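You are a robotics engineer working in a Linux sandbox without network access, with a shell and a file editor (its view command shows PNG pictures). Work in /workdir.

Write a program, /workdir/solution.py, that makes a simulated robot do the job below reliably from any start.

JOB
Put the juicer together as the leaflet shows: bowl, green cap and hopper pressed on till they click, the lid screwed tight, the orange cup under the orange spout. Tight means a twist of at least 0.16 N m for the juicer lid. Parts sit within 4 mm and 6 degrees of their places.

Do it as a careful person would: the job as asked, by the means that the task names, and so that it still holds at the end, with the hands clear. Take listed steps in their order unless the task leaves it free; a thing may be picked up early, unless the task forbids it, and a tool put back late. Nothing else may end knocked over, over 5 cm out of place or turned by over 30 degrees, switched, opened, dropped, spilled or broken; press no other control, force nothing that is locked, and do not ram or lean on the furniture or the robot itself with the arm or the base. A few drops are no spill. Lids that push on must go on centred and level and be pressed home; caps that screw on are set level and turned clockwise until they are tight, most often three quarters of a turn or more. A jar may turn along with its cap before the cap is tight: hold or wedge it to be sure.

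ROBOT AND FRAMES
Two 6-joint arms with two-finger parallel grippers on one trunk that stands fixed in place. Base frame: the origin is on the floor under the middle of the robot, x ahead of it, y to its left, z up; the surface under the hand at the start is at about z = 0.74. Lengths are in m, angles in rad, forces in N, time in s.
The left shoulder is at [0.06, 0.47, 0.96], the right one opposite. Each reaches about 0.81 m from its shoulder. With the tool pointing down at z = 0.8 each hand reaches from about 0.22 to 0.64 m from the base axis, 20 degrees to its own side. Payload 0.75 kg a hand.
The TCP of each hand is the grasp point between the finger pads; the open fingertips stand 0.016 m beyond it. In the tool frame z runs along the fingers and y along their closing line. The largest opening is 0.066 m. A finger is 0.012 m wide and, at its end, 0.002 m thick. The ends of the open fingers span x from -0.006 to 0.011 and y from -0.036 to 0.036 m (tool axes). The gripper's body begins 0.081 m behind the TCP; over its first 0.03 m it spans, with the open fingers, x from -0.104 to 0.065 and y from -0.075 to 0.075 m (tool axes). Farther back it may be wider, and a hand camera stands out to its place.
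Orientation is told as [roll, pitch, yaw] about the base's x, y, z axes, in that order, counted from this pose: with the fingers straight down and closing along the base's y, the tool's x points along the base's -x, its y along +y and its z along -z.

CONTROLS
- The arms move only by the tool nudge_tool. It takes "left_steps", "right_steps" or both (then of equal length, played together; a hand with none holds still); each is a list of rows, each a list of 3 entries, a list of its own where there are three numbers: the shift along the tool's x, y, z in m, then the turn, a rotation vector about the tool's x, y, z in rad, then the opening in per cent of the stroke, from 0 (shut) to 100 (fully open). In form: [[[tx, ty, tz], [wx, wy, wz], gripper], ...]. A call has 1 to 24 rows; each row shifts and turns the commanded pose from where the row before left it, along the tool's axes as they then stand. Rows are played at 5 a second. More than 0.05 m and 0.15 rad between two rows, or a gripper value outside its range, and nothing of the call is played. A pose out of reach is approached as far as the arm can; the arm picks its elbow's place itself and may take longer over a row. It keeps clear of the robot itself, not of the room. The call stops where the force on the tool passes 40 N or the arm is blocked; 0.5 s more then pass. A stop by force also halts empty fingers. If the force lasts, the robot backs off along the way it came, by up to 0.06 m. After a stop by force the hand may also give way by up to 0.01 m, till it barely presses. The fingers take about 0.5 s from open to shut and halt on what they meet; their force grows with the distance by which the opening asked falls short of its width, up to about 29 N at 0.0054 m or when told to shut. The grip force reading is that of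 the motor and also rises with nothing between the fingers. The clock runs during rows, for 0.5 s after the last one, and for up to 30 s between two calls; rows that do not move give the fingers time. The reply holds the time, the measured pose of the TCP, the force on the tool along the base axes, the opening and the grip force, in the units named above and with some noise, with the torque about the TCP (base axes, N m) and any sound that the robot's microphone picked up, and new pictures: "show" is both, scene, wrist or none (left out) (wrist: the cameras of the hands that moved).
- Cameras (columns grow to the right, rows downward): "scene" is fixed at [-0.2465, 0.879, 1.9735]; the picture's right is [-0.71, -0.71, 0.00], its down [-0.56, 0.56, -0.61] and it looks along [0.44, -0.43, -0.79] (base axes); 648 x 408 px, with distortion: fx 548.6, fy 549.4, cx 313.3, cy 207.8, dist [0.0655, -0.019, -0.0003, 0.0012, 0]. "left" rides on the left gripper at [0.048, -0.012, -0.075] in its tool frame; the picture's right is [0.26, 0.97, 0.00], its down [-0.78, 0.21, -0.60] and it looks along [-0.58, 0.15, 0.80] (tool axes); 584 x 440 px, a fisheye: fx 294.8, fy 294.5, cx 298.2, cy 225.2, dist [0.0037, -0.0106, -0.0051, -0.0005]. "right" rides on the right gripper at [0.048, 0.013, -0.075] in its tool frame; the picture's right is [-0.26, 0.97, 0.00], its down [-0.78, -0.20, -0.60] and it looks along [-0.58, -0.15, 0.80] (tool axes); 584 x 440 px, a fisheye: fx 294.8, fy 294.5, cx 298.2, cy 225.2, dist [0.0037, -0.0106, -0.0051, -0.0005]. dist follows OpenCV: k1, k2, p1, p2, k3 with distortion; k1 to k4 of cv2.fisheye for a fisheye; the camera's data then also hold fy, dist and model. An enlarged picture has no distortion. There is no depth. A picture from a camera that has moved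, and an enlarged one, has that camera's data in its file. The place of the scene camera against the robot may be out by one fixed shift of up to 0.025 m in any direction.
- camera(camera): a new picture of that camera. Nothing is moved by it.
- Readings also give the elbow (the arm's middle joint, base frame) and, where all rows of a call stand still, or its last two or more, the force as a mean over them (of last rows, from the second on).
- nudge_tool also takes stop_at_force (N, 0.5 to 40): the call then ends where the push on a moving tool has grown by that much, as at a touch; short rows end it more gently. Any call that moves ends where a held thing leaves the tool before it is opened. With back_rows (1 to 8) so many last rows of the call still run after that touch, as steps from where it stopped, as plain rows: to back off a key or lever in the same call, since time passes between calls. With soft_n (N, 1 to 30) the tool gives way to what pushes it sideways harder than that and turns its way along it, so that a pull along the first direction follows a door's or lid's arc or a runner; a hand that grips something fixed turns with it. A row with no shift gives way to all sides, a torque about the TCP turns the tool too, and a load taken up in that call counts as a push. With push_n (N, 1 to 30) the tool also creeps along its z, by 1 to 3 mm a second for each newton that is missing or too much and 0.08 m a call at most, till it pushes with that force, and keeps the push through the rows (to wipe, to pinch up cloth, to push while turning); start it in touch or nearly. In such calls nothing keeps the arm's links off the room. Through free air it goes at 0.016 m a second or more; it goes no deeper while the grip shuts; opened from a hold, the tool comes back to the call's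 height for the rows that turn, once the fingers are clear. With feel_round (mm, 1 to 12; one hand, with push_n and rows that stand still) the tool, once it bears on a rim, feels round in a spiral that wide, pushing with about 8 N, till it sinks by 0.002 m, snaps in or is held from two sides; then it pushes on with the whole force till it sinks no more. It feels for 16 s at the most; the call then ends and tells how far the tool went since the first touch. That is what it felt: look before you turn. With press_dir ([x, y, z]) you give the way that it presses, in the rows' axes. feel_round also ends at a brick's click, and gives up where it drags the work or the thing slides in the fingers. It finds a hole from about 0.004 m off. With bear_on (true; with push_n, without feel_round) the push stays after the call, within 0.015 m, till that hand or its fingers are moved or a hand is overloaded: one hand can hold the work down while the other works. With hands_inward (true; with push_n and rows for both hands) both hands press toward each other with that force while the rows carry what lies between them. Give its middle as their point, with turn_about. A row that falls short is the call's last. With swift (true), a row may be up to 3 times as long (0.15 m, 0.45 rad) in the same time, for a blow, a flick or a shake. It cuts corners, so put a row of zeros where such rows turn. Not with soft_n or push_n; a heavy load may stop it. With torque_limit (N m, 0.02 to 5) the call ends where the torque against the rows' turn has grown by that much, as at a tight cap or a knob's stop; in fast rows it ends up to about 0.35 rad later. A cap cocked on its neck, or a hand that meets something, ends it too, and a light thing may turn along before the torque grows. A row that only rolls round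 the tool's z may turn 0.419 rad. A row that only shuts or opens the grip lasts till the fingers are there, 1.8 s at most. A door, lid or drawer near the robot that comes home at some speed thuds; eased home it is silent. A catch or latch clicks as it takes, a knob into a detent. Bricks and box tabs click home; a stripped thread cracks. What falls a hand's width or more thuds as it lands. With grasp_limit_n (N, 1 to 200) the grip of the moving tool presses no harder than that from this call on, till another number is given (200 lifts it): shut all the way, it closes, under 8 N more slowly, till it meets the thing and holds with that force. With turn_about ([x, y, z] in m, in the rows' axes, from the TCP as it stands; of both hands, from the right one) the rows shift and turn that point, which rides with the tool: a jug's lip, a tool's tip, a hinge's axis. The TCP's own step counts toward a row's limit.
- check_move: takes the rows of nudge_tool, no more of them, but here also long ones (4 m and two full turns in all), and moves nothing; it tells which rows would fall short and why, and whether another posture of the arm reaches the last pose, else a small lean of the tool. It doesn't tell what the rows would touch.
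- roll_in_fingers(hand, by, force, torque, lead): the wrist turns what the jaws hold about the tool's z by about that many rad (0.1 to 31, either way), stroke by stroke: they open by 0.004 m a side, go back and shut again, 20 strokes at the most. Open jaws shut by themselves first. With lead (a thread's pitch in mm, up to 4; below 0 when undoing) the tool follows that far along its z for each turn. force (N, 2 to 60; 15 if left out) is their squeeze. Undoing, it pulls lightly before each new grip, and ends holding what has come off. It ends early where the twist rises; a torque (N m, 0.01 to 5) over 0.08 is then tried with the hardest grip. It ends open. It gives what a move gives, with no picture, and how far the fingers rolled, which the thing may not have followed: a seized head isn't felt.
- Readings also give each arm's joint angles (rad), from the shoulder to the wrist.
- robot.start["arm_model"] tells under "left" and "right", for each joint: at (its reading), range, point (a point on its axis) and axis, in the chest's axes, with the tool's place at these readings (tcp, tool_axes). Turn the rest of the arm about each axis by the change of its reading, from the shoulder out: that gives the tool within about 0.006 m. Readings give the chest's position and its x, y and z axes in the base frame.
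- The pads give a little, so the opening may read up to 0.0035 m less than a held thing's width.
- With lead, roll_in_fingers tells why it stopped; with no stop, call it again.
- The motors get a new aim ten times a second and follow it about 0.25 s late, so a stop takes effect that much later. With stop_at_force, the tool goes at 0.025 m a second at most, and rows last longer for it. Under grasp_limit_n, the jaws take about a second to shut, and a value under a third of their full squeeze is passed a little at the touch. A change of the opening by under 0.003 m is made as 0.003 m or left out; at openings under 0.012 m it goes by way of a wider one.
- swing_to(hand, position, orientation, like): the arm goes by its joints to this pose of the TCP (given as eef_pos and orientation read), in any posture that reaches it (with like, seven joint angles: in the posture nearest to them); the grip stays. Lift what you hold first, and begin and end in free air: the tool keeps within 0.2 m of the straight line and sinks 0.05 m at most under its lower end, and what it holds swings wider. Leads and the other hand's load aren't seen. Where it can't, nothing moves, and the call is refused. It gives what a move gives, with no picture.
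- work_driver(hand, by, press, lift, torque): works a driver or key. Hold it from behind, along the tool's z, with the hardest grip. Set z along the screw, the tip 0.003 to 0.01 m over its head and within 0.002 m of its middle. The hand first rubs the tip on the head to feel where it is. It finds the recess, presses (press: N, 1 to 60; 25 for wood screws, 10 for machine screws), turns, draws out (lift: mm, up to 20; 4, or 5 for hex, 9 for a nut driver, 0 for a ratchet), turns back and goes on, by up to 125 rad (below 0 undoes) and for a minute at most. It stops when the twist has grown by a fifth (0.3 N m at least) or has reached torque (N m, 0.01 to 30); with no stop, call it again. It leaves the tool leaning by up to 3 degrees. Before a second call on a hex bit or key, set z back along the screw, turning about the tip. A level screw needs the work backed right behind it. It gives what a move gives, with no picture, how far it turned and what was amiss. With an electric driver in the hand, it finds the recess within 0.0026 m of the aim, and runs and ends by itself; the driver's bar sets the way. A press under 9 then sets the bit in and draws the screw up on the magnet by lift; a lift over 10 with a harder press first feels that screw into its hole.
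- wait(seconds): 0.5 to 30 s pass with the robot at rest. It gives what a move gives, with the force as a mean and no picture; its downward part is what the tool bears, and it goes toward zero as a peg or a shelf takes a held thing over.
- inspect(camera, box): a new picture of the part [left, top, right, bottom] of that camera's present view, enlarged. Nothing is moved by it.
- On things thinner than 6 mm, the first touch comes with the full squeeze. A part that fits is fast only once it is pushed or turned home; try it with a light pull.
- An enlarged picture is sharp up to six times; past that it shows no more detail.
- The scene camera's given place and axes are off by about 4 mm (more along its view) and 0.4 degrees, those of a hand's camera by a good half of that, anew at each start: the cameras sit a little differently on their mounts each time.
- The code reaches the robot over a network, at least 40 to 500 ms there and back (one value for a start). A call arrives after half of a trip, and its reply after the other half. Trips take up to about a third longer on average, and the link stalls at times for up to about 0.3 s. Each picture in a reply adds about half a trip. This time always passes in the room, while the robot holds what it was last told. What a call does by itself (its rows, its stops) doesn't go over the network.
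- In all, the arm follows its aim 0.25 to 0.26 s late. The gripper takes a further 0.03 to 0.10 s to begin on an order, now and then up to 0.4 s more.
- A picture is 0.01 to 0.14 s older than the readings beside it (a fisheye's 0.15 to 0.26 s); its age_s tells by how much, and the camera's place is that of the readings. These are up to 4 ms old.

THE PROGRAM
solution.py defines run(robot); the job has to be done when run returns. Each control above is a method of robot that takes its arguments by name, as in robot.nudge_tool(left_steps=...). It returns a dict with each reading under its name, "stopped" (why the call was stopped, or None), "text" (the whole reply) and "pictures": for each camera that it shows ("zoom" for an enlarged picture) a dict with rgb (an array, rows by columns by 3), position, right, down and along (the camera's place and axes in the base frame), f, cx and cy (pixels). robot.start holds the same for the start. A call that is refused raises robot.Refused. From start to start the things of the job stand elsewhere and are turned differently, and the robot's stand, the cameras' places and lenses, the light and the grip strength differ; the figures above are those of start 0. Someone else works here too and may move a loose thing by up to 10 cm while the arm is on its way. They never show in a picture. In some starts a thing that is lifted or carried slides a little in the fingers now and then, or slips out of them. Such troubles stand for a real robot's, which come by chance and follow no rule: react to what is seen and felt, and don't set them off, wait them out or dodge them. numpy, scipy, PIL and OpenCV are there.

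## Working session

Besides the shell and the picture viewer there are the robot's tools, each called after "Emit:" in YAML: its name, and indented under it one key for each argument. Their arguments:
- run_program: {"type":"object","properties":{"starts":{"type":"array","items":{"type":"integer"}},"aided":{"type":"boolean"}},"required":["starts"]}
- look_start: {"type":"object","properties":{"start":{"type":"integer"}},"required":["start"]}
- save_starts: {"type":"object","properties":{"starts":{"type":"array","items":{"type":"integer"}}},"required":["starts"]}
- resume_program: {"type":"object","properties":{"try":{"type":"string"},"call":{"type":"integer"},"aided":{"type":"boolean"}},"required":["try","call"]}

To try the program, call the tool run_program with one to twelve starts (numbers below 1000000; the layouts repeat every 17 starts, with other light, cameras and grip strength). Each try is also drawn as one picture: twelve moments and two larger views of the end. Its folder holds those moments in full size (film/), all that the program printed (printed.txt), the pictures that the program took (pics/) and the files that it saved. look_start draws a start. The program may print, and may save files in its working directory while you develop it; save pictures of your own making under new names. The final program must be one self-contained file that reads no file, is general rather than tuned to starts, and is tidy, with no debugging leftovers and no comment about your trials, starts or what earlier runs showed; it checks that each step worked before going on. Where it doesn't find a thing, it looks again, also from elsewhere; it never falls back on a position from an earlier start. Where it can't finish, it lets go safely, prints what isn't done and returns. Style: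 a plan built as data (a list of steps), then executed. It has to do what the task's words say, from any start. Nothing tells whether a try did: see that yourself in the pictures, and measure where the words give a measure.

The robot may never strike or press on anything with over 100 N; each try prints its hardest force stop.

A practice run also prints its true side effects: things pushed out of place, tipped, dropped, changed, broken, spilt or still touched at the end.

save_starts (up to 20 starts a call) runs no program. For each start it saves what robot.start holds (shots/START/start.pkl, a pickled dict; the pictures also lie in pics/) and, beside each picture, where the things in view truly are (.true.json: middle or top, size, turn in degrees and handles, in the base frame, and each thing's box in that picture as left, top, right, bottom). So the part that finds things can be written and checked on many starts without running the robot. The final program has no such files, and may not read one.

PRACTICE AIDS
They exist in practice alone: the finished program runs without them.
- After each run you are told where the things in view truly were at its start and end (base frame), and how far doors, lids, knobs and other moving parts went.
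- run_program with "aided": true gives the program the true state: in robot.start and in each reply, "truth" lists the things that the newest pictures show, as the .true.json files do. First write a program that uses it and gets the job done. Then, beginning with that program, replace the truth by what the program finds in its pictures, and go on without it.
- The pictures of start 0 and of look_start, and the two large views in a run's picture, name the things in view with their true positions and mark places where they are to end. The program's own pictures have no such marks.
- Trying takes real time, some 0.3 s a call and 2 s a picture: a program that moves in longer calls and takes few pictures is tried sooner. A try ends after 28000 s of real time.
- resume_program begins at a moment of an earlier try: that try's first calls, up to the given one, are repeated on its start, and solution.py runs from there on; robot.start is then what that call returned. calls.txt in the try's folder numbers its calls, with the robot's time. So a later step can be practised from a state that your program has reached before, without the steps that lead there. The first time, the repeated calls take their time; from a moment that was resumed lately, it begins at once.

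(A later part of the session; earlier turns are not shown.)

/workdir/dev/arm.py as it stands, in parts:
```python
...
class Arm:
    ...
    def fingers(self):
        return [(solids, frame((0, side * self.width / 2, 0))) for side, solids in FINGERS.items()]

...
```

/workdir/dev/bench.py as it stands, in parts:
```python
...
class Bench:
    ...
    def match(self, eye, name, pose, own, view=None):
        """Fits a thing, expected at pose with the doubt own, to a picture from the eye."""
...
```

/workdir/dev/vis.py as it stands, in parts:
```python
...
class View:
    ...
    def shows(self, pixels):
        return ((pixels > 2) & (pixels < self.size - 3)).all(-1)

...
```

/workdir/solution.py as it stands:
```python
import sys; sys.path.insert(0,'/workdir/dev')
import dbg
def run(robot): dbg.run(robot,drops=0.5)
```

```bash
cd /workdir/dev; cat dbg.py; cat stub.txt; cat off.py; cat ed.py; cat t_plan.py; cat bundle.py
```

```text
import pickle, os, time, sys, numpy as np, cv2
import vis, arm as A, bench as B, plan as PL, job as J
from job import *
np.set_printoptions(linewidth=200,suppress=True,precision=1)
NAMES={'juicer base':'base','juice cup':'juice cup','pulp cup':'pulp cup','wiper frame':'wiper','juicer strainer':'strainer','juicer auger':'auger','food pusher':'pusher','juicer bowl':'bowl','drip stop cap':'cap','juicer lid':'lid','juicer hopper':'hopper','juicer leaflet':'leaflet'}
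def true_poses(things):
    out={}
    for t in things:
        n=NAMES.get(t['name'])
        if n:
            T=frame([*t['centre'][:2],t['foot_top_z'][0]],[0,0,np.radians(t['yaw'])])
            if n=='bowl': T=T@frame((-0.003,-0.0125,0))
            out[n]=T
    return out
def layout(k):
    import dl
    return true_poses(dl.truth(k).values())
def overlay(view,things,T,blockers=(),im=None,col=(0,255,255)):
    im=view.rgb[...,::-1].copy() if im is None else im
    px,_,_,_=outline(view,things,T,blockers)
    for u in np.round(px).astype(int): im[u[1],u[0]:u[0]+2]=col
    return im
def nameof(solids):
    return next((n for n,s in SHAPES.items() if s is solids),'tips')
LOG=[None]
def log(*a):
    if LOG[0]: print(*a,file=LOG[0],flush=True)
class Spy:
    def __init__(s,robot,n=0): s._r=robot; s.start=robot.start; s.Refused=robot.Refused; s.n=n; s.t=0; s.truth={}
    def __getattr__(s,k):
        def call(**kw):
            r=getattr(s._r,k)(**kw); s.n+=1; s.t=r.get('t',s.t)
            if 'truth' in r:
                for t in r['truth']:
                    n=NAMES.get(t['name']); old=s.truth.get(n); s.truth[n]=t
                    if old and n and np.linalg.norm(np.subtract(old['centre'],t['centre']))>0.008 and not any(a.load==n for a in (BENCH[0].left,BENCH[0].right)) and n not in BENCH[0].fitted or (old and n=='base' and np.linalg.norm(np.subtract(old['centre'],t['centre']))>0.004):
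                        log(f'   TRUTH {n} {old["centre"]} -> {t["centre"]} yaw {old["yaw"]}->{t["yaw"]} tilt {t["tilt"]}')
            std=('t:','left_','right_','chest ')
            extra=[l for l in r['text'].split('\n') if l and not l.startswith(std) and 'joints allow' not in l and 'stops so far' not in l] if k not in('inspect','camera') else []
            if extra or r['stopped']: log(f'   [{s.n} t={s.t}]',{a:b for a,b in kw.items() if 'steps' not in a and a not in('press_dir','turn_about')},' | '.join(extra)[:300],*([r.get(h+'_wrist_force') for h in('left','right') if h+'_steps' in kw] if r['stopped'] else []))
            return r
        return call
SPY=[None]; BENCH=[None]; FITS=[]
_fit=vis.fit
def fit(view,things,prior,cov,blockers=()):
    f=_fit(view,things,prior,cov,blockers); n=SPY[0].n; name=nameof(things[0][0]); os.makedirs('o',exist_ok=True)
    d=inv(prior)@f.pose; who=sys._getframe(1).f_code.co_name; who=sys._getframe(2).f_code.co_name if who=='match' else who
    log(f'   [{n}] {who} {name} {f.score:.2f} n={f.count} d={d[:3,3]*1000} {np.degrees(rotvec(d))}')
    who='anchor' if who=='<dictcomp>' else who; FITS.append(n)
    tag=f'o/{n:03d}_{who}_{name.replace(" ","")}{FITS.count(n) if FITS.count(n)>1 else ""}'
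    im=overlay(view,things,f.pose,blockers); cv2.imwrite(tag+'.jpg',im,[1,85])
    p=dict(view.picture); p['rgb']=cv2.imencode('.png',p['rgb'])[1]
    if f.score<0.45 or os.path.exists('/workdir/dev/DUMP'):
        pickle.dump(dict(pic=p,things=things,prior=prior,cov=cov,blockers=blockers,fit=tuple(f)),open(tag+'.pkl','wb'))
    return f
_init=View.__init__
def init(s,p,k=1): _init(s,p,k); s.picture=dict(p,scale=k)
View.__init__=init
def snapshot(bench,tag,**more):
    spy=SPY[0]
    st=dict(n=spy.n,start=spy.start,more=more,bench={k:v for k,v in bench.__dict__.items() if k not in('link','left','right','scene','arms')},snaps=bench.link.snaps,pops=bench.link.pops,eyes={n:{k:v for k,v in getattr(bench,n).__dict__.items() if k not in('link','arms')} for n in('left','right','scene')})
    st['start']={k:v for k,v in spy.start.items()}; st['start']['pictures']={c:dict(p,rgb=np.zeros(p['rgb'].shape[:2]+(0,),np.uint8)) for c,p in spy.start['pictures'].items()}
    for n in('left','right'): st['eyes'][n]['reply']={k:v for k,v in st['eyes'][n]['reply'].items() if k!='pictures'}
    os.makedirs('s',exist_ok=True); pickle.dump(st,open(f's/{spy.n:03d}.pkl','wb'))
def restore(robot,path):
    st=pickle.load(open(path,'rb')); spy=Spy(robot,st['n']); spy.start=st['start']; SPY[0]=spy
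    b=Bench(spy); b.__dict__.update(st['bench']); b.link.snaps=st.get('snaps',st.get('clicks',0)); b.link.pops=st.get('pops',0)
    for n,d in st['eyes'].items(): getattr(b,n).__dict__.update(d)
    BENCH[0]=b
    return b,st['more']
def wrap(mod,name,after=None):
    f=getattr(mod,name)
    def g(*a,**k):
        t=time.process_time()
        r=f(*a,**k)
        log(f'  {name} [{SPY[0].n} t={SPY[0].t}] cpu {time.process_time()-t:.1f}', after(r,*a,**k) if after else '')
        return r
    setattr(mod,name,g)
def F(arm): return np.array(arm.reply[arm.hand+'_wrist_force'])
def errs(b):
    t=SPY[0].truth; T=true_poses(t.values()); out=[]
    for n,P in b.poses.items():
        if n not in T: continue
        if n in ROUND and (t[n]['tilt']>2 or not stands(P)): out.append(f"{n[:4]} {np.round((apply(P,middle_of(n))-t[n]['centre'])*1000).astype(int).tolist()} tilt {np.degrees(slope_of(P)):.0f}/{t[n]['tilt']}")
        else: out.append(f"{n[:4]} {np.round((P-T[n])[:2,3]*1000).astype(int).tolist()}"+(f" {np.degrees(yaw_of(inv(T[n])@P)):.0f}d" if n not in ROUND else ''))
    return ' '.join(out)
def rel(b,name,seat,pose):
    """estimated and true offset of the load from its seat"""
    t=SPY[0].truth; est=pose[:3,3]-(b.poses['base']@seat)[:3,3]
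    if name not in t or 'base' not in t: return f'est {est*1000}'
    T=true_poses([t[name],t['base']]); B=T['base'].copy(); B[:3,:3]=(B@turn(np.clip(yaw_of(inv(B)@b.poses['base']),-0.009,0.009)))[:3,:3]
    tr=T[name][:3,3]-(B@seat)[:3,3]
    return f'REL {name} est {est*1000} true {tr*1000} tilt {t[name]["tilt"]}'
def instrument():
    LOG[0]=open('log.txt','w'); A.fit=B.fit=J.fit=fit
    wrap(J,'plan_route',lambda r,*a: f'{r[0].arm.hand} cost {r[0].cost:.2f} direct {r[1]} tilt {np.degrees(np.arccos(np.clip(-r[0].grasp[2,2],-1,1))):.0f} target {r[0].target[:3,3]*1000} {np.degrees(slope_of(r[0].target)):.0f}')
    wrap(J,'lower',lambda r,arm,*a,**k: f'{k} F {F(arm)} w {arm.width}')
    wrap(J,'rests_in',lambda r,b,step,seat,pose: f'{r} {np.degrees(misfit(b,seat,pose)[2]):.1f} '+rel(b,step.part,seat,pose)); wrap(J,'offer',lambda r,b,step,seat: rel(b,step.part,seat,b.left.pose@b.left.hold))
    wrap(J,'press',lambda r,b,n: f'{n} snaps {b.link.snaps}')
    wrap(J,'screw',lambda r,arm: arm.angles[5]); wrap(J,'regrip'); wrap(J,'recover')
    wrap(B.Bench,'vantage',lambda r,b,arm,tool: f"{arm.share_seen(tool,b.points('base',b.poses['base'])[::7]):.2f} shift {(arm.true(arm.linkage.pose(r))-tool)[:2,3]*1000}")
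    wrap(J,'pick',lambda r,b,m,n: f'w {m.arm.width} f {m.arm.reply[m.arm.hand+"_finger_force"]}')
    wrap(B.Bench,'scan',lambda r,b,e: f'missing {b.missing} '+errs(b)); wrap(B.Bench,'anchor',lambda r,b: errs(b))
    n=A.Arm.nudge
    def nudge(s,rows,**o):
        r=n(s,rows,**o)
        if 'torque_limit' in o or o.get('push_n',0)>7: log(f"    push {o['push_n']} z {s.pose[2,3]*1000:.1f} F {F(s)} q5 {s.angles[5]:.2f} Tz {s.reply[s.hand+'_wrist_torque'][2]}")
        return r
    A.Arm.nudge=nudge
    adv=J.advance
    def advance(b,step):
        BENCH[0]=b; snapshot(b,'',part=step.part); log(f'== {step.part} call {SPY[0].n} t={SPY[0].t}')
        try: return adv(b,step)
        except Trouble as e: log('!! TROUBLE',step.part,e); raise
    J.advance=advance
def stage(p,seed):
    rng=np.random.default_rng(seed); due=[None]; done=set(); _run=A.Arm.run; _pick=J.pick
    def pick(b,m,n):
        _pick(b,m,n)
        if m.arm.load and n not in done:
            done.add(n)
            if rng.random()<p*(0.4 if n in('bowl','wiper') else 1): due[0]=int(rng.choice([1,2,3,3,5,8,12]))
    def run_(s,rows,**o):
        k=due[0]
        if s.load and k is not None and len(rows)>3 and not o:
            due[0]=None; k=min(k,len(rows)-2); w=min(100,100*(s.width+0.007)/STROKE); rows=[list(r) for r in rows[:k+2]]
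            for r in rows[k:]: r[2]=w
            _run(s,rows); s.lead,s.heading=np.zeros(6),np.zeros(6)
            raise Trouble('STAGED drop of %s at row %d from %.2f'%(s.load,k,(s.pose@s.hold)[2,3]-0.74))
        return _run(s,rows,**o)
    J.pick=pick; A.Arm.run=run_
def run(robot,path=None,drops=0):
    instrument()
    if drops: stage(drops,int(abs(robot.start['left_eef_pos'][0])*1e4))
    if path:
        b,more=restore(robot,path); k=[s.part for s in PLAN].index(more['part'])
        J.PLAN=PLAN[k:]; J.Bench=lambda r: b; J.run(SPY[0])
    else:
        SPY[0]=Spy(robot); J.run(SPY[0])
    verdict()
def verdict():
    spy=SPY[0]; r=spy.camera(camera='scene')
    if 'truth' not in r: return
    T=true_poses(spy.truth.values()); bad=[]
    for st in PLAN:
        e=(T[st.part][:3,3]-(T['base']@st.seat)[:3,3])*1000 if st.part in T else np.full(3,999.)
        if np.linalg.norm(e[:2])>3.2 or abs(e[2])>1.4 or spy.truth[st.part]['tilt']>3: bad.append(f"{st.part} {e} tilt {spy.truth.get(st.part,{}).get('tilt')}")
    log('VERDICT','OK' if not bad and BENCH[0].link.snaps-BENCH[0].link.pops==3 else 'FAIL',bad,'snaps',BENCH[0].link.snaps,'t',spy.t,errs(BENCH[0]))
import sys; sys.path.insert(0,'/workdir/dev')
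import dbg
def run(robot): dbg.run(robot)
import dbg,pickle,time
from dbg import *
class R: 
    Refused=Exception
    def __init__(s,k=None): s.start=pickle.load(open(f'/workdir/shots/{k}/start.pkl','rb')) if k is not None else None
def load(run,n):
    return dbg.restore(R(),f'/workdir/runs/{run}/s/{n:03d}.pkl')[0]
def sub(f,a,b,n=1):
    s=open(f).read(); assert s.count(a)>=1,(f,a); open(f,'w').write(s.replace(a,b) if n==0 else s.replace(a,b,n))
def cut(f,a,b,new):
    """replace from marker a up to (not incl.) marker b; b None = end of file"""
    s=open(f).read(); i=s.index(a); j=len(s) if b is None else s.index(b,i+len(a)); open(f,'w').write(s[:i]+new+s[j:])
from off import *
import plan,sys
def footprint(n,P): return apply(P,SKINS[n])[:,:2]
def make(k,v):
    rng=np.random.default_rng(k*100+v); L=layout(k)
    if 'leaflet' not in L:
        while True:
            P=frame((rng.uniform(.69,.78),L['base'][1,3]+rng.uniform(-.06,.12),.74),(0,0,np.radians(rng.uniform(-98,-84))))
            if all(cKDTree(footprint('leaflet',P)).query(footprint(n,Q))[0].min()>0.02 for n,Q in L.items()): break
        L['leaflet']=P
    what=''
    while v:
        n=rng.choice([m for m in L if m!='leaflet']+['base']*5); a=rng.uniform(0,7); d=rng.uniform(.03,.1)
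        P=frame((d*np.cos(a),d*np.sin(a),0))@L[n]@turn(rng.uniform(-.15,.15))
        f=footprint(n,P)
        if f[:,0].min()>.205 and all(cKDTree(footprint(m,Q)).query(f)[0].min()>0.015 for m,Q in L.items() if m!=n):
            L[n]=P; what=f'{n}->{(P[:2,3]*1000).round()}'; break
    b=Bench(R(k)); b.poses=dict(L); b.missing=[]
    b.area=ConvexHull([p[:2,3] for n,p in L.items() if n!='leaflet']).equations
    return b,what
def sim(b):
    out=[]
    for st in PLAN:
        s=''
        try:
            for _ in range(4):
                m,direct=plan_route(b,st,None); t=np.degrees(np.arctan2(-m.grasp[2,0],-m.grasp[2,2]))
                s+=m.arm.hand[0].upper()+(f'{t:.0f}' if abs(t)>1 else '')+(f'({m.cost:.1f})' if m.cost>2 else '')
                if direct: break
                b.poses[st.part]=m.target
            else: s+='LOOP'
            seat=inv(b.poses['base'])@m.target
        except Trouble: s+='FAIL'; seat=st.seat
        del b.poses[st.part]; b.fitted[st.part]=seat
        if st.part in PRESSES:
            try: plan_press(b,st.part)
            except Trouble: s+='NOPRESS'
        out.append(st.part[:2]+':'+s)
    return ' '.join(out)
if __name__=='__main__':
    for v in map(int,sys.argv[1].split(',')):
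        for k in range(17):
            b,what=make(k,v); t=time.time(); print(k,v,what,sim(b),f'{time.time()-t:.0f}s',flush=True)
import sys,glob,pickle,os
from shapes1 import *
from bench import *
import dbg
OLD=dict(cup=['juice','pulp'],wiper=['frame']); NEW=dict(cup=['juicecup','pulpcup'])
def load(name):
    D=[]
    for o in OLD.get(name,[name]):
        for f in sorted(glob.glob(f'/workdir/runs/*/w_{o}*.pkl')):
            d=pickle.load(open(f,'rb')); t=d['extra']; v=View(d['pic'])
            W=frame([t['centre'][0],t['centre'][1],0.74],[0,0,np.radians(t['yaw'])])
            if name=='bowl': W=W@frame([-0.003,-0.0125,0])
            D.append(dict(f=f,v=v,T=inv(v.pose)@W,cov=doubt(frame((0,0,0.03)),0.008,0.04),bl=[]))
    for o in NEW.get(name,[name]):
        for f in sorted(glob.glob(f'/workdir/runs/*/o/*_{o}.pkl'))[-MAXN:]:
            d=pickle.load(open(f,'rb'))
            if d['fit'][2]<0.35: continue
            bl=[(FINGERS[n] if n in(1,-1) else SHAPES[n],T) for n,T in d['blockers'] if n in(1,-1) or n in SHAPES]+[(SHAPES[n],d['fit'][0]@T) for n,T in d['things'][1:]]
            if name=='base' and len(d['things'])>3: continue
            T=d['fit'][0]; D.append(dict(f=f,v=View(d['pic']),T=T,cov=doubt(T@frame((0,0,0.04)),0.003,0.03),bl=bl))
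    return D
MAXN=30
def step(name,q,D,sig,free):
    sol=make(name,q); alt=[make(name,{**q,k:q[k]+1e-4}) for k in free]
    A=np.zeros((len(free),)*2); B=np.zeros(len(free)); keep=[]
    for d in D:
        v,T=d['v'],d['T']; eye=inv(T)[:3,3]; sp=max(4*T[2,3]/v.f,0.0006)
        E=[s.edges(eye,sp) for s in sol]; X=apply(T,np.vstack([e[0] for e in E])); t=np.vstack([e[1] for e in E])@T[:3,:3].T
        ok=v.shows(v.project(X))&(X[:,2]>0.02); ok[ok]=clearness(np.zeros(3),X[ok],[(sol,T)]+d['bl'])>0
        uv=v.project(X); n=unit(v.project(X+1e-4*t)-uv)[:,::-1]*(1,-1); Js=[]
        for s2 in alt:
            X2=np.vstack([s.edges(eye,sp)[0] for s in s2])
            j=((v.project(apply(T,X2))-uv)*n).sum(1)/1e-4 if len(X2)==len(X) else np.zeros(len(X))
            Js.append(np.where(np.abs(j)<50,j,0)[ok])
        X,uv,n=X[ok],uv[ok],n[ok]
        if len(X)<20: d['score']=0; continue
        J=np.array([((v.project(apply(frame(e[:3],e[3:]),X))-uv)*n).sum(1)/1e-6 for e in np.eye(6)*1e-6]).T
        off,w=v.edges_across(uv,n,int(3*sig)+1); w=w*np.exp(-off**2/2/sig**2); tot=w.sum(1)
        r=(w*off).sum(1)/np.maximum(tot,1e-9); wt=tot/(tot+0.3); d['score']=w.max(1).mean()
        Hp=J.T@(J*wt[:,None])+np.linalg.inv(d['cov'])*2; gp=J.T@(wt*r); C=np.zeros((6,len(free)))
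        if free and d.get('use',1):
            Js=np.array(Js).T; C=J.T@(Js*wt[:,None]); Hi=np.linalg.inv(Hp)
            A+=Js.T@(Js*wt[:,None])-C.T@Hi@C; B+=Js.T@(wt*r)-C.T@Hi@gp
        keep.append((d,Hp,gp,C))
    dq=1.5*np.linalg.solve(A+np.eye(len(free))*20,B) if free else np.zeros(0)
    for k,x in zip(free,dq): q[k]+=float(x)
    for d,Hp,gp,C in keep:
        e=np.linalg.solve(Hp,gp-C@dq); d['T']=moved(d['T'],e)
    return np.sqrt(np.diag(np.linalg.inv(A+np.eye(len(free))*1e-3))) if free else 0
if __name__=='__main__':
    name=sys.argv[1]; q=dict(Q[name]); D=load(name); free=[k for k in q if k not in sys.argv[2].split(',')]
    for rnd in range(2):
        sol=make(name,q)
        for d in D:
            f=vis_fit=dbg._fit(d['v'],[(sol,np.eye(4))],d['T'],d['cov'],d['bl']); d['T']=f.pose; d['score']=f.score
        top=np.median([d['score'] for d in D])
        for d in D: d['use']=d['score']>0.75*top
        for sig in (3,3,2.5,2,2,1.5,1.5,1.5,1.2,1.2,1,1,1,1): sd=step(name,q,D,sig,free)
        print(name,{k:round(v,1) for k,v in q.items()}); print(np.round(np.mean([d['score'] for d in D]),3),[round(float(d['score']),2) for d in D])
    print({k:round(float(s),2) for k,s in zip(free,sd) if s>0.1})
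    os.system(f'rm -f /workdir/v/b_{name}_*'); sol=make(name,q)
    for k,d in enumerate(D):
        im=d['v'].rgb[...,::-1]; im=np.clip(im*(140/np.percentile(im,70)),0,255).astype(np.uint8).copy()
        cv2.imwrite(f"/workdir/v/b_{name}_{k}.png",dbg.overlay(d['v'],[(sol,np.eye(4))],d['T'],d['bl'],im))
```

```bash
cd /workdir/dev; cat > build.py <<'EOF'
import re
head=open('/workdir/dev/head.txt').read()
parts=[]
for m in 'geo parts vis find kin arm bench plan job'.split():
    s=open(f'/workdir/dev/{m}.py').read()
    s=re.sub(r'^from (geo|parts|vis|find|kin|arm|bench|plan) import \*\n+','',s)
    parts.append(s.strip('\n'))
open('/workdir/solution.py','w').write(head+'\n\n\n'.join(parts)+'\n')
EOF
cat > head.txt <<'EOF'
"""Puts the juicer together as its leaflet shows.

PLAN lists the steps. Every part is found by its colour and fitted by its edges to a model of
its shape; the same fits tell where the hands truly are and how a part lies in the fingers.
The left arm assembles, the right arm hands over what the left one cannot reach.
"""
EOF
python build.py; python -m pyflakes ../solution.py 2>&1 | head; python -c "import ast;ast.parse(open('/workdir/solution.py').read())"; wc ../solution.py; head -20 ../solution.py
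```

```text
python3.13: No module named pyflakes
 1838 10980 85674 ../solution.py
"""Puts the juicer together as its leaflet shows.

PLAN lists the steps. Every part is found by its colour and fitted by its edges to a model of
its shape; the same fits tell where the hands truly are and how a part lies in the fingers.
The left arm assembles, the right arm hands over what the left one cannot reach.
"""
from collections import namedtuple
from contextlib import suppress
from functools import cached_property

import cv2
import numpy as np
from scipy.spatial import ConvexHull, cKDTree
from scipy.spatial.transform import Rotation

MM = 0.001
TABLE_Z = 0.74
UP = np.array([0.0, 0.0, 1.0])
```

Emit:
run_program:
  starts: [30,31]

```text
start 30: the program ran to its end; ended at 525 s after 389 calls; force stops 0; side effects: none; picture: runs/038_start30/film.png
truly, at the start (base frame, m): juicer base middle [0.446, 0.296, 0.802], turned -96.0 degrees; juice cup middle [0.319, 0.058, 0.779], turned -121.0 degrees; pulp cup middle [0.336, -0.112, 0.779], turned -69.0 degrees; wiper frame middle [0.558, 0.769, 0.775], turned 110.0 degrees; juicer strainer middle [0.559, 0.042, 0.782], turned 97.0 degrees; juicer auger middle [0.288, 0.23, 0.787], turned -59.0 degrees; food pusher middle [0.445, 0.067, 0.786], turned 17.0 degrees; juicer bowl middle [0.322, 0.647, 0.77], turned -78.0 degrees; drip stop cap middle [0.314, 0.341, 0.751], turned 77.0 degrees; juicer lid middle [0.504, 0.551, 0.792], turned -92.0 degrees; juicer hopper middle [0.563, -0.193, 0.758], turned 137.0 degrees
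truly, at the end (base frame, m): juicer base middle [0.446, 0.296, 0.802], turned -96.0 degrees; juice cup middle [0.434, 0.178, 0.791], turned -140.0 degrees; pulp cup middle [0.46, 0.413, 0.791], turned -61.0 degrees; wiper frame middle [0.446, 0.295, 0.875], turned 104.0 degrees; juicer strainer middle [0.447, 0.296, 0.883], turned 125.0 degrees; juicer auger middle [0.446, 0.297, 0.891], turned -35.0 degrees; food pusher middle [0.447, 0.295, 0.995], turned 42.0 degrees; juicer bowl middle [0.458, 0.292, 0.865], turned -96.0 degrees; drip stop cap middle [0.437, 0.205, 0.874], turned 42.0 degrees; juicer lid middle [0.446, 0.296, 0.938], turned -158.0 degrees; juicer hopper middle [0.446, 0.296, 0.997], turned -108.0 degrees
The juicer is put together.

start 31: the program ran to its end; ended at 567 s after 347 calls; force stops 2, the hardest at 40 N; side effects: none; picture: runs/038_start31/film.png
truly, at the start (base frame, m): juicer base middle [0.43, 0.301, 0.802], turned 14.0 degrees; juice cup middle [0.393, -0.265, 0.779], turned 136.0 degrees; pulp cup middle [0.312, -0.165, 0.779], turned -69.0 degrees; wiper frame middle [0.408, 0.757, 0.775], turned -172.0 degrees; juicer strainer middle [0.472, 0.093, 0.782], turned 132.0 degrees; juicer auger middle [0.279, -0.047, 0.787], turned -25.0 degrees; food pusher middle [0.511, -0.036, 0.786], turned -96.0 degrees; juicer bowl middle [0.305, 0.552, 0.77], turned -98.0 degrees; drip stop cap middle [0.321, 0.134, 0.751], turned 157.0 degrees; juicer lid middle [0.624, 0.569, 0.792], turned -86.0 degrees; juicer hopper middle [0.543, -0.218, 0.758], turned 78.0 degrees
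truly, at the end (base frame, m): juicer base middle [0.43, 0.301, 0.802], turned 14.0 degrees; juice cup middle [0.397, -0.297, 0.779], turned 155.0 degrees; pulp cup middle [0.368, -0.235, 0.779], turned -62.0 degrees; wiper frame middle [0.408, 0.757, 0.775], turned -172.0 degrees; juicer strainer middle [0.472, 0.093, 0.782], turned 132.0 degrees; juicer auger middle [0.33, -0.173, 0.767], turned 8.0 degrees; food pusher middle [0.511, -0.036, 0.786], turned -96.0 degrees; juicer bowl middle [0.305, 0.552, 0.77], turned -98.0 degrees; drip stop cap middle [0.321, 0.134, 0.751], turned 157.0 degrees; juicer lid middle [0.624, 0.569, 0.792], turned -86.0 degrees; juicer hopper middle [0.543, -0.218, 0.758], turned 78.0 degrees
juice cup: not found: auger
juice cup: the juice cup is not in the fingers
juice cup: something is in the way of the fingers
juice cup: something is in the way of the fingers
juice cup: something is in the way of the fingers
juice cup: the right arm was stopped in row 4 (right hand): the force on the tool passed its limit at 40 N (the readings are from after the stop)
juice cup: something is in the way of the fingers
juice cup: the right arm was stopped in row 5 (right hand): the force on the tool passed its limit at 40 N (the readings are from after the stop)
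juice cup: the juice cup is not in the fingers
juice cup: something is in the way of the fingers
Not done (too many troubles): juice cup, pulp cup, bowl, cap, wiper, strainer, auger, lid, hopper, pusher
```

View /workdir/runs/038_start31/film.png

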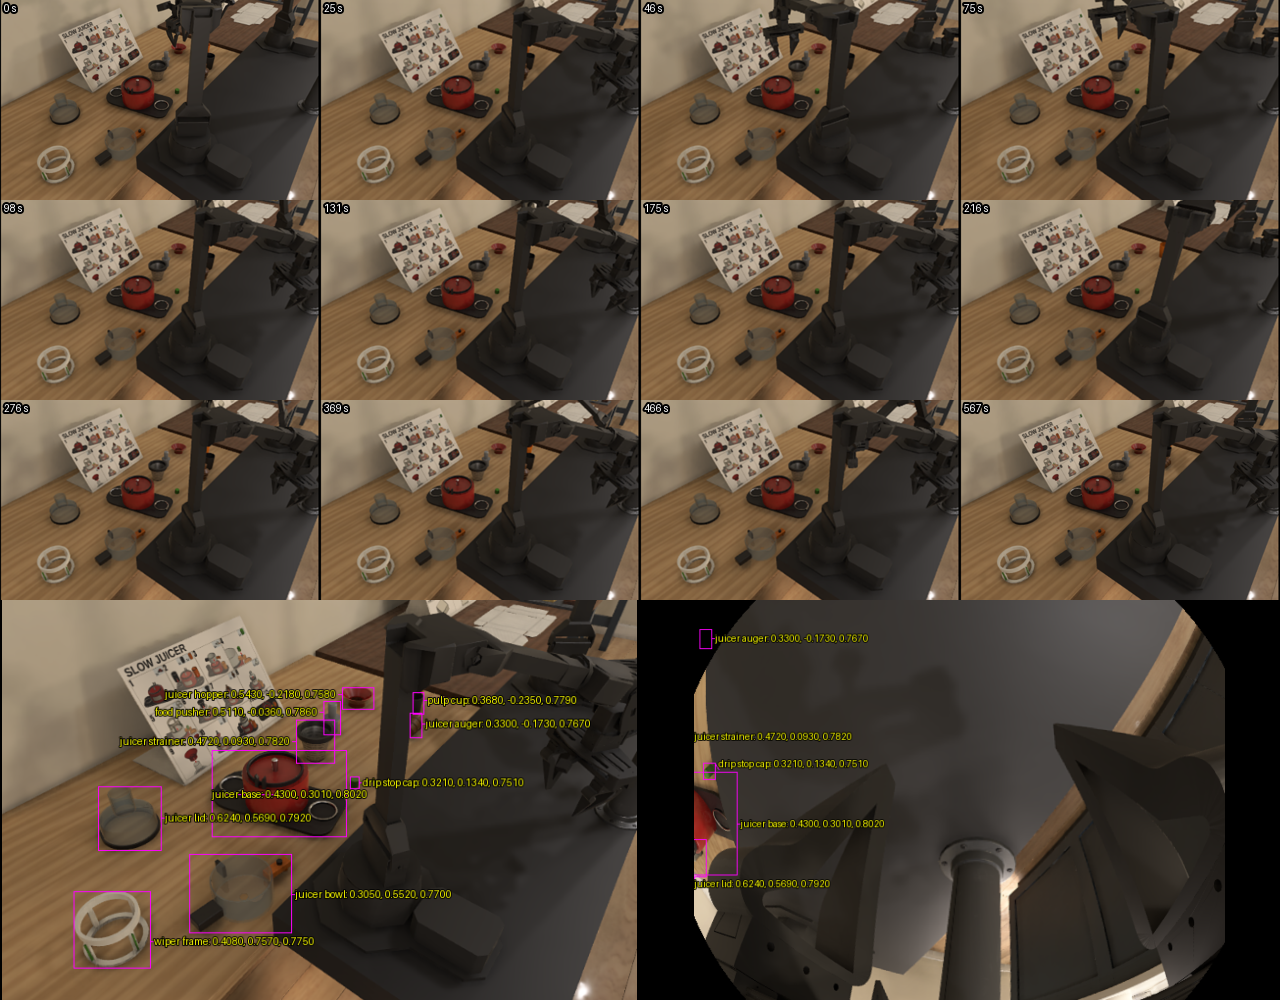

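```bash
cd /workdir; cp solution.py fallback1.py; cp dev/stub.txt solution.py; ls runs/038_start31 runs/038_start31/pics | head -40; head -60 runs/038_start31/calls.txt | cut -c1-140
```

```text
runs/038_start31:
calls.txt
film
film.png
pics
printed.txt
solution.py

runs/038_start31/pics:
000_left.json
000_left.png
000_right.json
000_right.png
000_scene.json
000_scene.png
004_zoom.json
004_zoom.png
005_zoom.json
005_zoom.png
007_zoom.json
007_zoom.png
008_zoom.json
008_zoom.png
010_zoom.json
010_zoom.png
011_zoom.json
011_zoom.png
012_zoom.json
012_zoom.png
013_zoom.json
013_zoom.png
014_zoom.json
014_zoom.png
015_zoom.json
015_zoom.png
017_zoom.json
017_zoom.png
018_zoom.json
018_zoom.png
019_zoom.json
1 4.3 s nudge_tool
2 8.8 s nudge_tool
3 9.1 s inspect
4 13.9 s inspect
5 18.4 s inspect
6 19.3 s inspect
7 20.2 s inspect
8 21.2 s inspect
9 22.1 s inspect
10 23.0 s inspect
11 23.8 s inspect
12 24.6 s inspect
13 25.5 s inspect
14 26.3 s inspect
15 27.1 s inspect
16 27.8 s inspect
17 28.5 s inspect
18 29.4 s inspect
19 30.2 s inspect
20 31.0 s inspect
21 31.8 s inspect
22 32.6 s inspect
23 33.4 s inspect
24 34.6 s inspect
25 35.4 s inspect
26 36.1 s inspect
27 40.8 s nudge_tool
28 41.1 s inspect
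29 41.9 s inspect
30 43.4 s inspect
31 44.2 s inspect
32 45.1 s inspect
33 46.0 s inspect
34 46.8 s inspect
35 47.3 s inspect
36 48.1 s inspect
37 49.0 s inspect
38 49.8 s inspect
39 50.6 s inspect
40 51.4 s inspect
41 52.2 s inspect
42 53.1 s inspect
43 58.4 s nudge_tool
44 58.8 s inspect
45 59.4 s inspect
46 59.9 s inspect
47 60.4 s inspect
48 60.9 s inspect
49 61.4 s inspect
50 61.9 s inspect
51 62.4 s inspect
52 62.9 s inspect
53 63.4 s inspect
54 63.9 s inspect
55 64.7 s inspect
56 65.2 s inspect
57 65.7 s inspect
58 66.5 s inspect
59 67.4 s inspect
60 68.2 s inspect
```

Emit:
run_program:
  starts: [31]
  aided: true

```text
start 31: the program ran to its end; ended at 790 s after 507 calls; force stops 0; side effects: none; picture: runs/039_start31/film.png
truly, at the start (base frame, m): juicer base middle [0.43, 0.301, 0.802], turned 14.0 degrees; juice cup middle [0.393, -0.265, 0.779], turned 136.0 degrees; pulp cup middle [0.312, -0.165, 0.779], turned -69.0 degrees; wiper frame middle [0.408, 0.757, 0.775], turned -172.0 degrees; juicer strainer middle [0.472, 0.093, 0.782], turned 132.0 degrees; juicer auger middle [0.279, -0.047, 0.787], turned -25.0 degrees; food pusher middle [0.511, -0.036, 0.786], turned -96.0 degrees; juicer bowl middle [0.305, 0.552, 0.77], turned -98.0 degrees; drip stop cap middle [0.321, 0.134, 0.751], turned 157.0 degrees; juicer lid middle [0.624, 0.569, 0.792], turned -86.0 degrees; juicer hopper middle [0.543, -0.218, 0.758], turned 78.0 degrees
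truly, at the end (base frame, m): juicer base middle [0.43, 0.301, 0.802], turned 14.0 degrees; juice cup middle [0.313, -0.001, 0.779], turned -34.0 degrees; pulp cup middle [0.312, -0.165, 0.779], turned -69.0 degrees; wiper frame middle [0.408, 0.757, 0.775], turned -172.0 degrees; juicer strainer middle [0.472, 0.093, 0.782], turned 132.0 degrees; juicer auger middle [0.251, -0.052, 0.766], turned -59.0 degrees; food pusher middle [0.511, -0.036, 0.786], turned -96.0 degrees; juicer bowl middle [0.305, 0.552, 0.77], turned -98.0 degrees; drip stop cap middle [0.321, 0.134, 0.751], turned 157.0 degrees; juicer lid middle [0.624, 0.569, 0.792], turned -86.0 degrees; juicer hopper middle [0.543, -0.218, 0.758], turned 78.0 degrees
juice cup: the juice cup is not in the fingers
juice cup: the juice cup is not where it was
juice cup: the right arm was stopped in row 20 (right hand): the held thing left the tool
juice cup: the juice cup is not where it was
juice cup: the juice cup is not where it was
juice cup: the juice cup is not where it was
juice cup: the juice cup is not where it was
juice cup: the juice cup is not where it was
juice cup: the juice cup is not where it was
juice cup: the juice cup is not where it was
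Not done (too many troubles): juice cup, pulp cup, bowl, cap, wiper, strainer, auger, lid, hopper, pusher
```

```bash
cd /workdir/runs/039_start31; head -120 log.txt | cut -c1-260
```

```text
== juice cup call 0 t=0
   [4] seek base 0.78 n=1834 d=[-4.6  5.   3.6] [ 0.1 -0.1 -1.4]
   [5] seek bowl 0.71 n=1425 d=[ 5.4 -6.   0.1] [-0.1  0.   6.7]
   [6] seek lid 0.75 n=1341 d=[-4.  6. -0.] [0.1 0.  0. ]
   [7] seek wiper 0.76 n=992 d=[-2.5  2.8  0.7] [ 0. -0.  0.]
   [8] seek strainer 0.86 n=614 d=[ 2.3 -4.6 -1.9] [ 0.  0. -0.]
   [9] seek hopper 0.85 n=467 d=[ 0.4 -1.6 -2.2] [ 0.1  0.  -0. ]
   [10] seek auger 0.19 n=215 d=[-7.5 12.9 -5.7] [0.2 0.1 0. ]
   [11] seek auger 0.15 n=294 d=[-22.6  -8.2  -7.8] [ 0.1  0.2 -0.1]
   [12] seek auger 0.21 n=171 d=[ 10.9  28.2 -10.2] [0.3 0.1 0.1]
   [13] seek auger 0.20 n=215 d=[ 8.4 14.9 -4.2] [0.1 0.  0.1]
   [14] seek auger 0.00 n=0 d=[0. 0. 0.] [0. 0. 0.]
   [15] seek auger 0.19 n=209 d=[ 6.1 17.1 -7.2] [0.2 0.1 0.1]
   [16] seek cap 0.90 n=46 d=[-1.8  1.7 -0.4] [ 0.  0. -0.]
   [17] seek pusher 0.85 n=252 d=[-5.4 13.  -0.8] [0.1 0.  0. ]
   [18] seek pulp cup 0.20 n=96 d=[-40.2 -13.8  -4.6] [ 0.1  0.2 -0.2]
   [19] seek pulp cup 0.15 n=323 d=[ 8.  -0.3  0.6] [-0. -0.  0.]
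   [20] seek pulp cup 0.17 n=246 d=[-17.2  -6.6  -5.3] [ 0.1  0.1 -0.1]
   [21] seek pulp cup 0.19 n=249 d=[13.5  0.3  2.1] [-0.  -0.1  0.1]
   [22] seek pulp cup 0.32 n=306 d=[ 6.8 14.9  0.6] [ 0.  -0.   0.1]
   [23] seek pulp cup 0.13 n=246 d=[  2.4 -10.3   4.1] [-0.1 -0.1 -0. ]
   [24] seek leaflet 0.90 n=354 d=[11.4 10.7  2.1] [0.1 0.  3.5]
   [25] seek leaflet 0.85 n=368 d=[26.3 -6.4  1.8] [ 0.1  0.1 18.4]
   [26] seek leaflet 0.90 n=370 d=[-12.3  -1.2   1.8] [0.1 0.1 3.4]
  scan [26 t=8.8] cpu 18.1 missing ['juice cup', 'auger', 'pulp cup'] base [-3, -17] -0d bowl [0, -17] -0d lid [-1, -18] wipe [-3, -16] stra [-2, -19] hopp [-1, -19] cap [-3, -16] push [-2, -19]
   [28] calibrate tips 0.54 n=319 d=[-4.1 -1.3  6.6] [-0.1 -0.  -0. ]
   [29] anchor base 0.65 n=1037 d=[-1.  15.8 -1.6] [-0.4  1.6  2.7]
   [29] anchor base 0.66 n=1034 d=[-0.  0.  0.] [0. 0. 0.]
   [29] anchor base 0.56 n=1028 d=[ 0.  -0.   0.2] [ 0.1 -0.   0. ]
   [30] review base 0.78 n=1503 d=[-0.1  0.4  0.4] [ 0. -0.  0.]
   [30] review strainer 0.86 n=260 d=[-0.4  0.5 -0.9] [ 0.  0. -0.]
  anchor [30 t=42.3] cpu 2.1 base [-1, -1] -0d bowl [2, -1] -0d lid [1, -2] wipe [-1, 0] stra [1, -3] hopp [1, -3] cap [0, 0] push [0, -3] leaf [-5, 2] 1d
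   [32] seek auger 0.17 n=89 d=[ 22.3  31.9 -11.2] [0.3 0.  0.2]
   [33] seek auger 0.15 n=291 d=[-4.9 -9.8 -2. ] [-0.   0.1 -0. ]
   [34] seek auger 0.25 n=238 d=[-22.7   3.1  -6.7] [ 0.2  0.1 -0.1]
   [35] seek auger 0.14 n=299 d=[-28.4   7.4  -7. ] [ 0.1  0.3 -0. ]
   [36] seek auger 0.22 n=236 d=[-10.6   1.8  -5.6] [ 0.2  0.  -0.1]
   [37] seek auger 0.00 n=0 d=[0. 0. 0.] [0. 0. 0.]
   [38] seek pulp cup 0.21 n=167 d=[14.5 -0.9 -0.2] [-0.  -0.   0.1]
   [39] seek pulp cup 0.16 n=170 d=[13.  13.9 -5.7] [0.2 0.  0.1]
   [40] seek pulp cup 0.20 n=280 d=[ 13.5 -11.7  -1.8] [ 0. -0.  0.]
   [41] seek pulp cup 0.20 n=280 d=[-21.3  -9.8  -1.1] [ 0.   0.1 -0.1]
   [42] seek pulp cup 0.20 n=163 d=[15.3  9.4 -5.2] [ 0.1 -0.   0.1]
   [43] seek pulp cup 0.19 n=280 d=[ 5.2  6.4 -3.5] [0.1 0.  0. ]
  scan [43 t=42.3] cpu 5.1 missing ['juice cup', 'auger', 'pulp cup'] base [-1, -1] -0d bowl [2, -1] -0d lid [1, -2] wipe [-1, 0] stra [1, -3] hopp [1, -3] cap [0, 0] push [0, -3] leaf [-5, 2] 1d
   [46] seek juice cup 0.00 n=0 d=[0. 0. 0.] [0. 0. 0.]
   [47] seek juice cup 0.00 n=0 d=[0. 0. 0.] [0. 0. 0.]
   [48] seek juice cup 0.00 n=0 d=[0. 0. 0.] [0. 0. 0.]
   [49] seek juice cup 0.00 n=0 d=[0. 0. 0.] [0. 0. 0.]
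   [50] seek juice cup 0.00 n=0 d=[0. 0. 0.] [0. 0. 0.]
   [51] seek juice cup 0.00 n=0 d=[0. 0. 0.] [0. 0. 0.]
   [52] seek auger 0.00 n=0 d=[0. 0. 0.] [0. 0. 0.]
   [53] seek auger 0.00 n=0 d=[0. 0. 0.] [0. 0. 0.]
   [54] seek auger 0.13 n=291 d=[ -7.6 -15.   -1. ] [-0.   0.  -0.1]
   [55] seek auger 0.24 n=56 d=[-14.   14.3  -7.7] [ 0.2  0.1 -0. ]
   [56] seek auger 0.08 n=293 d=[-19.  -39.   -2.5] [-0.1  0.1 -0.2]
   [57] seek pulp cup 0.13 n=200 d=[ -3.7 -11.1   1.8] [-0.1 -0.  -0.1]
   [58] seek pulp cup 0.19 n=236 d=[-4.2 14.4 -4.1] [ 0.1  0.  -0. ]
   [59] seek pulp cup 0.12 n=306 d=[ 7.6 -8.1  2.7] [-0.1 -0.1 -0. ]
   [60] seek pulp cup 0.17 n=336 d=[-0.3  4.2 -2.1] [0. 0. 0.]
   [61] seek pulp cup 0.24 n=179 d=[ 7.  14.6 -9.7] [0.3 0.1 0.1]
   [62] seek pulp cup 0.21 n=209 d=[-20.3 -15.6  -5.1] [ 0.   0.2 -0.1]
  scan [62 t=61.7] cpu 4.2 missing ['juice cup', 'auger', 'pulp cup'] base [-1, -1] -0d bowl [2, -1] -0d lid [1, -2] wipe [-1, 0] stra [1, -3] hopp [1, -3] cap [0, 0] push [0, -3] leaf [-5, 2] 1d
   [64] sight base 0.74 n=1582 d=[ 0.6 -0.2  0.5] [-0.2 -0.1  0.5]
   [66] seek juice cup 0.34 n=129 d=[ -4.  -34.1   6.4] [-0.8  0.   0.1]
   [67] seek juice cup 0.45 n=108 d=[ 2.4 -7.2  2.8] [-0.3  0.1  0.1]
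   [68] seek auger 0.09 n=161 d=[ -4.  -27.8   4.5] [-0.6  0.1  0.1]
   [69] seek auger 0.13 n=292 d=[-5.2  3.2  0.7] [-0.2 -0.2 -0.1]
   [70] seek auger 0.10 n=263 d=[-4.  14.6 -3.5] [ 0.4  0.  -0.1]
   [71] seek auger 0.12 n=123 d=[-12.9   6.5  -0.4] [ 0.1  0.  -0.2]
   [72] seek auger 0.14 n=277 d=[-5.9  4.3  2.1] [-0.1 -0.1 -0.1]
   [73] seek auger 0.09 n=212 d=[ -5.8 -35.6   2.7] [-1.   0.1  0.2]
   [74] seek pulp cup 0.00 n=0 d=[0. 0. 0.] [0. 0. 0.]
   [75] seek pulp cup 0.34 n=95 d=[ -4.5 -41.6   5.2] [-0.8 -0.3  0.1]
   [76] seek pulp cup 0.19 n=25 d=[44.9  6.8 -2. ] [ 0.2 -0.5  0.6]
   [77] seek pulp cup 0.24 n=22 d=[ 24.9 -22.5   4.3] [-0.6 -0.3  0.4]
   [78] seek pulp cup 0.57 n=63 d=[ 2.  -8.8  2. ] [-0.2  0.   0.1]
   [79] seek pulp cup 0.64 n=45 d=[-26.   -1.8   1. ] [-0.1  0.4 -0.3]
  scan [79 t=79.4] cpu 5.8 missing ['auger'] base [-1, -1] -0d bowl [2, -1] -0d lid [1, -2] wipe [-1, 0] stra [1, -3] hopp [1, -3] cap [0, 0] push [0, -3] leaf [-5, 2] 1d juic [-118, 197] pulp [-33, 100]
   [82] sight pusher 0.74 n=350 d=[-24.3  -7.2  -5.3] [ 0.6  4.3 -2.2]
   [84] seek auger 0.28 n=235 d=[28.  -8.2  5.5] [-0.6  0.3  0.3]
   [85] seek auger 0.10 n=52 d=[12.5 13.3  0.2] [ 0.2 -0.2  0.3]
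   [86] seek auger 0.22 n=114 d=[-2.2  9.1 -2.2] [0.2 0.1 0.1]
   [87] seek auger 0.27 n=183 d=[-4.6 -0.7 -1. ] [ 0.2  0.1 -0. ]
   [88] seek auger 0.43 n=30 d=[  9.5 -15.6   4.1] [-0.3 -0.3 -0.1]
   [89] seek auger 0.25 n=237 d=[ 21.8 -12.6  -1.1] [ 0.2 -0.5  0.1]
  scan [89 t=101.3] cpu 2.7 missing [] base [-1, -1] -0d bowl [2, -1] -0d lid [1, -2] wipe [-1, 0] stra [1, -3] hopp [1, -3] cap [0, 0] push [0, -3] leaf [-5, 2] 1d juic [-118, 197] pulp [-33, 100] auge [410, -397]
== juice cup call 89 t=101.3
  plan_route [89 t=101.3] cpu 1.0 left cost 1.84 direct True tilt 12 target [543.8 328.1 752. ] 0
   [92] sight juice cup 0.43 n=265 d=[ -2.   15.2 -22.4] [-4.1  5.2 -0.1]
  pick [93 t=119.2] cpu 0.6 w 0.066 f 0.1
== juice cup call 93 t=119.2
  plan_route [93 t=119.2] cpu 0.2 left cost 0.89 direct True tilt 0 target [543.8 328.1 752. ] 0
   [95] sight juice cup 0.45 n=356 d=[ 1.7 -8.1 -0. ] [-4.9 -1.9 -0. ]
   [98] sight juice cup 0.37 n=450 d=[ 1.7 -7.3 -6.8] [-1.7 -1.3  0. ]
   TRUTH auger [0.283, -0.048, 0.788] -> [0.282, -0.045, 0.816] yaw -24.0->-24.0 tilt 5
!! TROUBLE juice cup the juice cup is not in the fingers
   TRUTH auger [0.282, -0.045, 0.816] -> [0.277, -0.046, 0.787] yaw -24.0->-25.0 tilt 0
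  recover [107 t=141.0] cpu 0.0 
== juice cup call 107 t=141.0
  scan [110 t=148.9] cpu 2.5 missing ['juice cup'] base [-1, -1] -0d bowl [2, -1] -0d lid [1, -2] wipe [-1, 0] stra [1, -3] hopp [1, -3] cap [0, 0] push [0, -3] leaf [-5, 2] 1d pulp [-33, 100] auge [412, -398] juic [-113, 228]
   [112] sight pulp cup 0.21 n=490 d=[-1.3 22.3  6. ] [3.8 0.6 0.1]
   [114] seek juice cup 0.78 n=254 d=[ 15.2 -19.1  -1. ] [-0.3 -0.   0.2]
   [115] seek juice cup 0.49 n=349 d=[-3.4 14.  -2.6] [2.1 0.9 0.6]
   [116] seek juice cup 0.59 n=207 d=[-6.5 21.1 18.8] [4.9 0.9 0.1]
   [117] seek juice cup 0.60 n=411 d=[-12.4 -19.1 -17.9] [ 5.1  4.9 -0.4]
   [118] seek juice cup 0.61 n=303 d=[ 3.7 -1.2 19.5] [22.9 -6.6  0.7]
   [119] seek juice cup 0.61 n=305 d=[-1.   3.7 18.2] [-5.7 22.7  0.8]
   [120] seek juice cup 0.63 n=305 d=[-2.4 -3.1 19. ] [-17.4 -16.7   0.7]
   [121] seek juice cup 0.66 n=307 d=[ 3.7  0.6 17.7] [22.2  5.7  0.6]
   [122] seek juice cup 0.64 n=311 d=[-2.9  2.7 20. ] [-16.9  17.5   0.7]
   [123] seek juice cup 0.64 n=308 d=[-0.5 -3.9 19.8] [ -6.7 -23.6   0.8]
   [124] seek juice cup 0.62 n=306 d=[-4.5  9.9 21.6] [18.1 17.6  0.5]
   [125] seek juice cup 0.60 n=304 d=[-6.1 -4.7 14.5] [-18.4   6.    0.2]
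   [126] seek juice cup 0.65 n=306 d=[10.2 -1.2 18.6] [  5.8 -22.8   0.4]
   [127] seek juice cup 0.78 n=252 d=[ 21.6 -20.2  -6.8] [-0.4 -0.1 -1.8]
   [128] seek juice cup 0.62 n=305 d=[ 9.9  4.6 21.3] [ 17.6 -18.    0.4]
   [129] seek juice cup 0.61 n=297 d=[-4.4  4.2 14.6] [ 4.3 18.5  0.2]
   [130] seek juice cup 0.62 n=303 d=[ -1.2 -10.2  18.6] [-22.9  -5.7   0.5]
   [131] seek juice cup 0.37 n=328 d=[20.  -7.4 -5.4] [ -7.6 -13.4   1. ]
```

```bash
cd /workdir/runs; cat > ../dev/stats.py <<'EOF'
import re,sys,glob,collections,numpy as np
S=collections.defaultdict(list)
for d in sys.argv[1:]:
    try: L=open(d+'/log.txt').read().split('\n')
    except: continue
    for l in L:
        m=re.match(r'\s+\[(\d+)\] (\w+) ([a-z ]+) ([\d.-]+) n=(\d+)',l)
        if m: S[m[2],m[3]].append((float(m[4]),int(m[5]),d[:3]+d[9:],m[1]))
for k in sorted(S):
    if k[0] in('sight','review'):
        s=np.array([x[0] for x in S[k]]); print(k,len(s),np.percentile(s,[2,5,10,25,50,90]).round(2),[(x[0],x[1],x[2],x[3]) for x in sorted(S[k]) if 0.3<x[0]<0.5][:5])
EOF
python ../dev/stats.py 03[3-7]_* | cut -c1-260; ls | tail -40 | tr '\n' ' '
```

```text
('review', 'auger') 27 [0.59 0.59 0.6  0.62 0.66 0.74] []
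('review', 'base') 80 [0.64 0.64 0.65 0.67 0.7  0.78] []
('review', 'bowl') 3 [0.48 0.48 0.49 0.5  0.53 0.67] [(0.48, 429, '03613', '138')]
('review', 'cap') 25 [0.65 0.76 0.78 0.8  0.83 0.87] []
('review', 'hopper') 16 [0.3  0.54 0.68 0.72 0.82 0.86] []
('review', 'juice cup') 3 [0.84 0.85 0.86 0.9  0.95 0.95] []
('review', 'lid') 12 [0.69 0.69 0.69 0.72 0.74 0.8 ] []
('review', 'pulp cup') 9 [0.13 0.15 0.2  0.5  0.84 0.91] []
('review', 'pusher') 34 [0.73 0.75 0.79 0.81 0.83 0.86] []
('review', 'strainer') 26 [0.26 0.42 0.84 0.85 0.86 0.87] []
('review', 'wiper') 5 [0.78 0.78 0.78 0.79 0.8  0.83] []
('sight', 'auger') 19 [0.25 0.28 0.34 0.62 0.72 0.78] [(0.35, 282, '03716', '657')]
('sight', 'base') 216 [0.5  0.52 0.54 0.59 0.64 0.76] [(0.45, 1647, '0344', '324'), (0.48, 1440, '0355', '298'), (0.49, 1397, '03512', '278'), (0.49, 1492, '0344', '320'), (0.49, 1529, '0355', '302')]
('sight', 'bowl') 24 [0.63 0.63 0.65 0.68 0.7  0.74] []
('sight', 'cap') 31 [0.38 0.6  0.8  0.83 0.84 0.88] [(0.33, 327, '0359', '270'), (0.42, 236, '0359', '267')]
('sight', 'hopper') 26 [0.04 0.24 0.76 0.82 0.86 0.9 ] []
('sight', 'juice cup') 39 [0.12 0.19 0.62 0.73 0.81 0.87] [(0.44, 293, '03614', '86')]
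('sight', 'lid') 17 [0.41 0.56 0.64 0.65 0.68 0.73] []
('sight', 'pulp cup') 44 [0.11 0.24 0.35 0.69 0.75 0.84] [(0.32, 506, '0347', '61'), (0.34, 513, '0347', '69'), (0.38, 472, '03512', '105'), (0.44, 318, '0347', '66'), (0.45, 324, '03512', '99')]
('sight', 'pusher') 31 [0.16 0.46 0.74 0.76 0.79 0.86] []
('sight', 'strainer') 29 [0.51 0.71 0.72 0.74 0.79 0.84] []
('sight', 'wiper') 26 [0.56 0.76 0.78 0.82 0.84 0.86] [(0.37, 726, '03616', '129')]
019_start3 020_start3 021_start3 022_start3 023_start3 024_start3 025_start3 026_start3 027_start3 028_start0 028_start1 028_start2 028_start4 029_start4 030_start4 031_start0 031_start4 031_start5 031_start6 031_start7 031_start8 032_start0 033_start0 034_start4 034_start5 034_start7 035_start10 035_start11 035_start12 035_start5 035_start9 036_start13 036_start14 036_start15 036_start16 037_start15 037_start16 038_start30 038_start31 039_start31 
```

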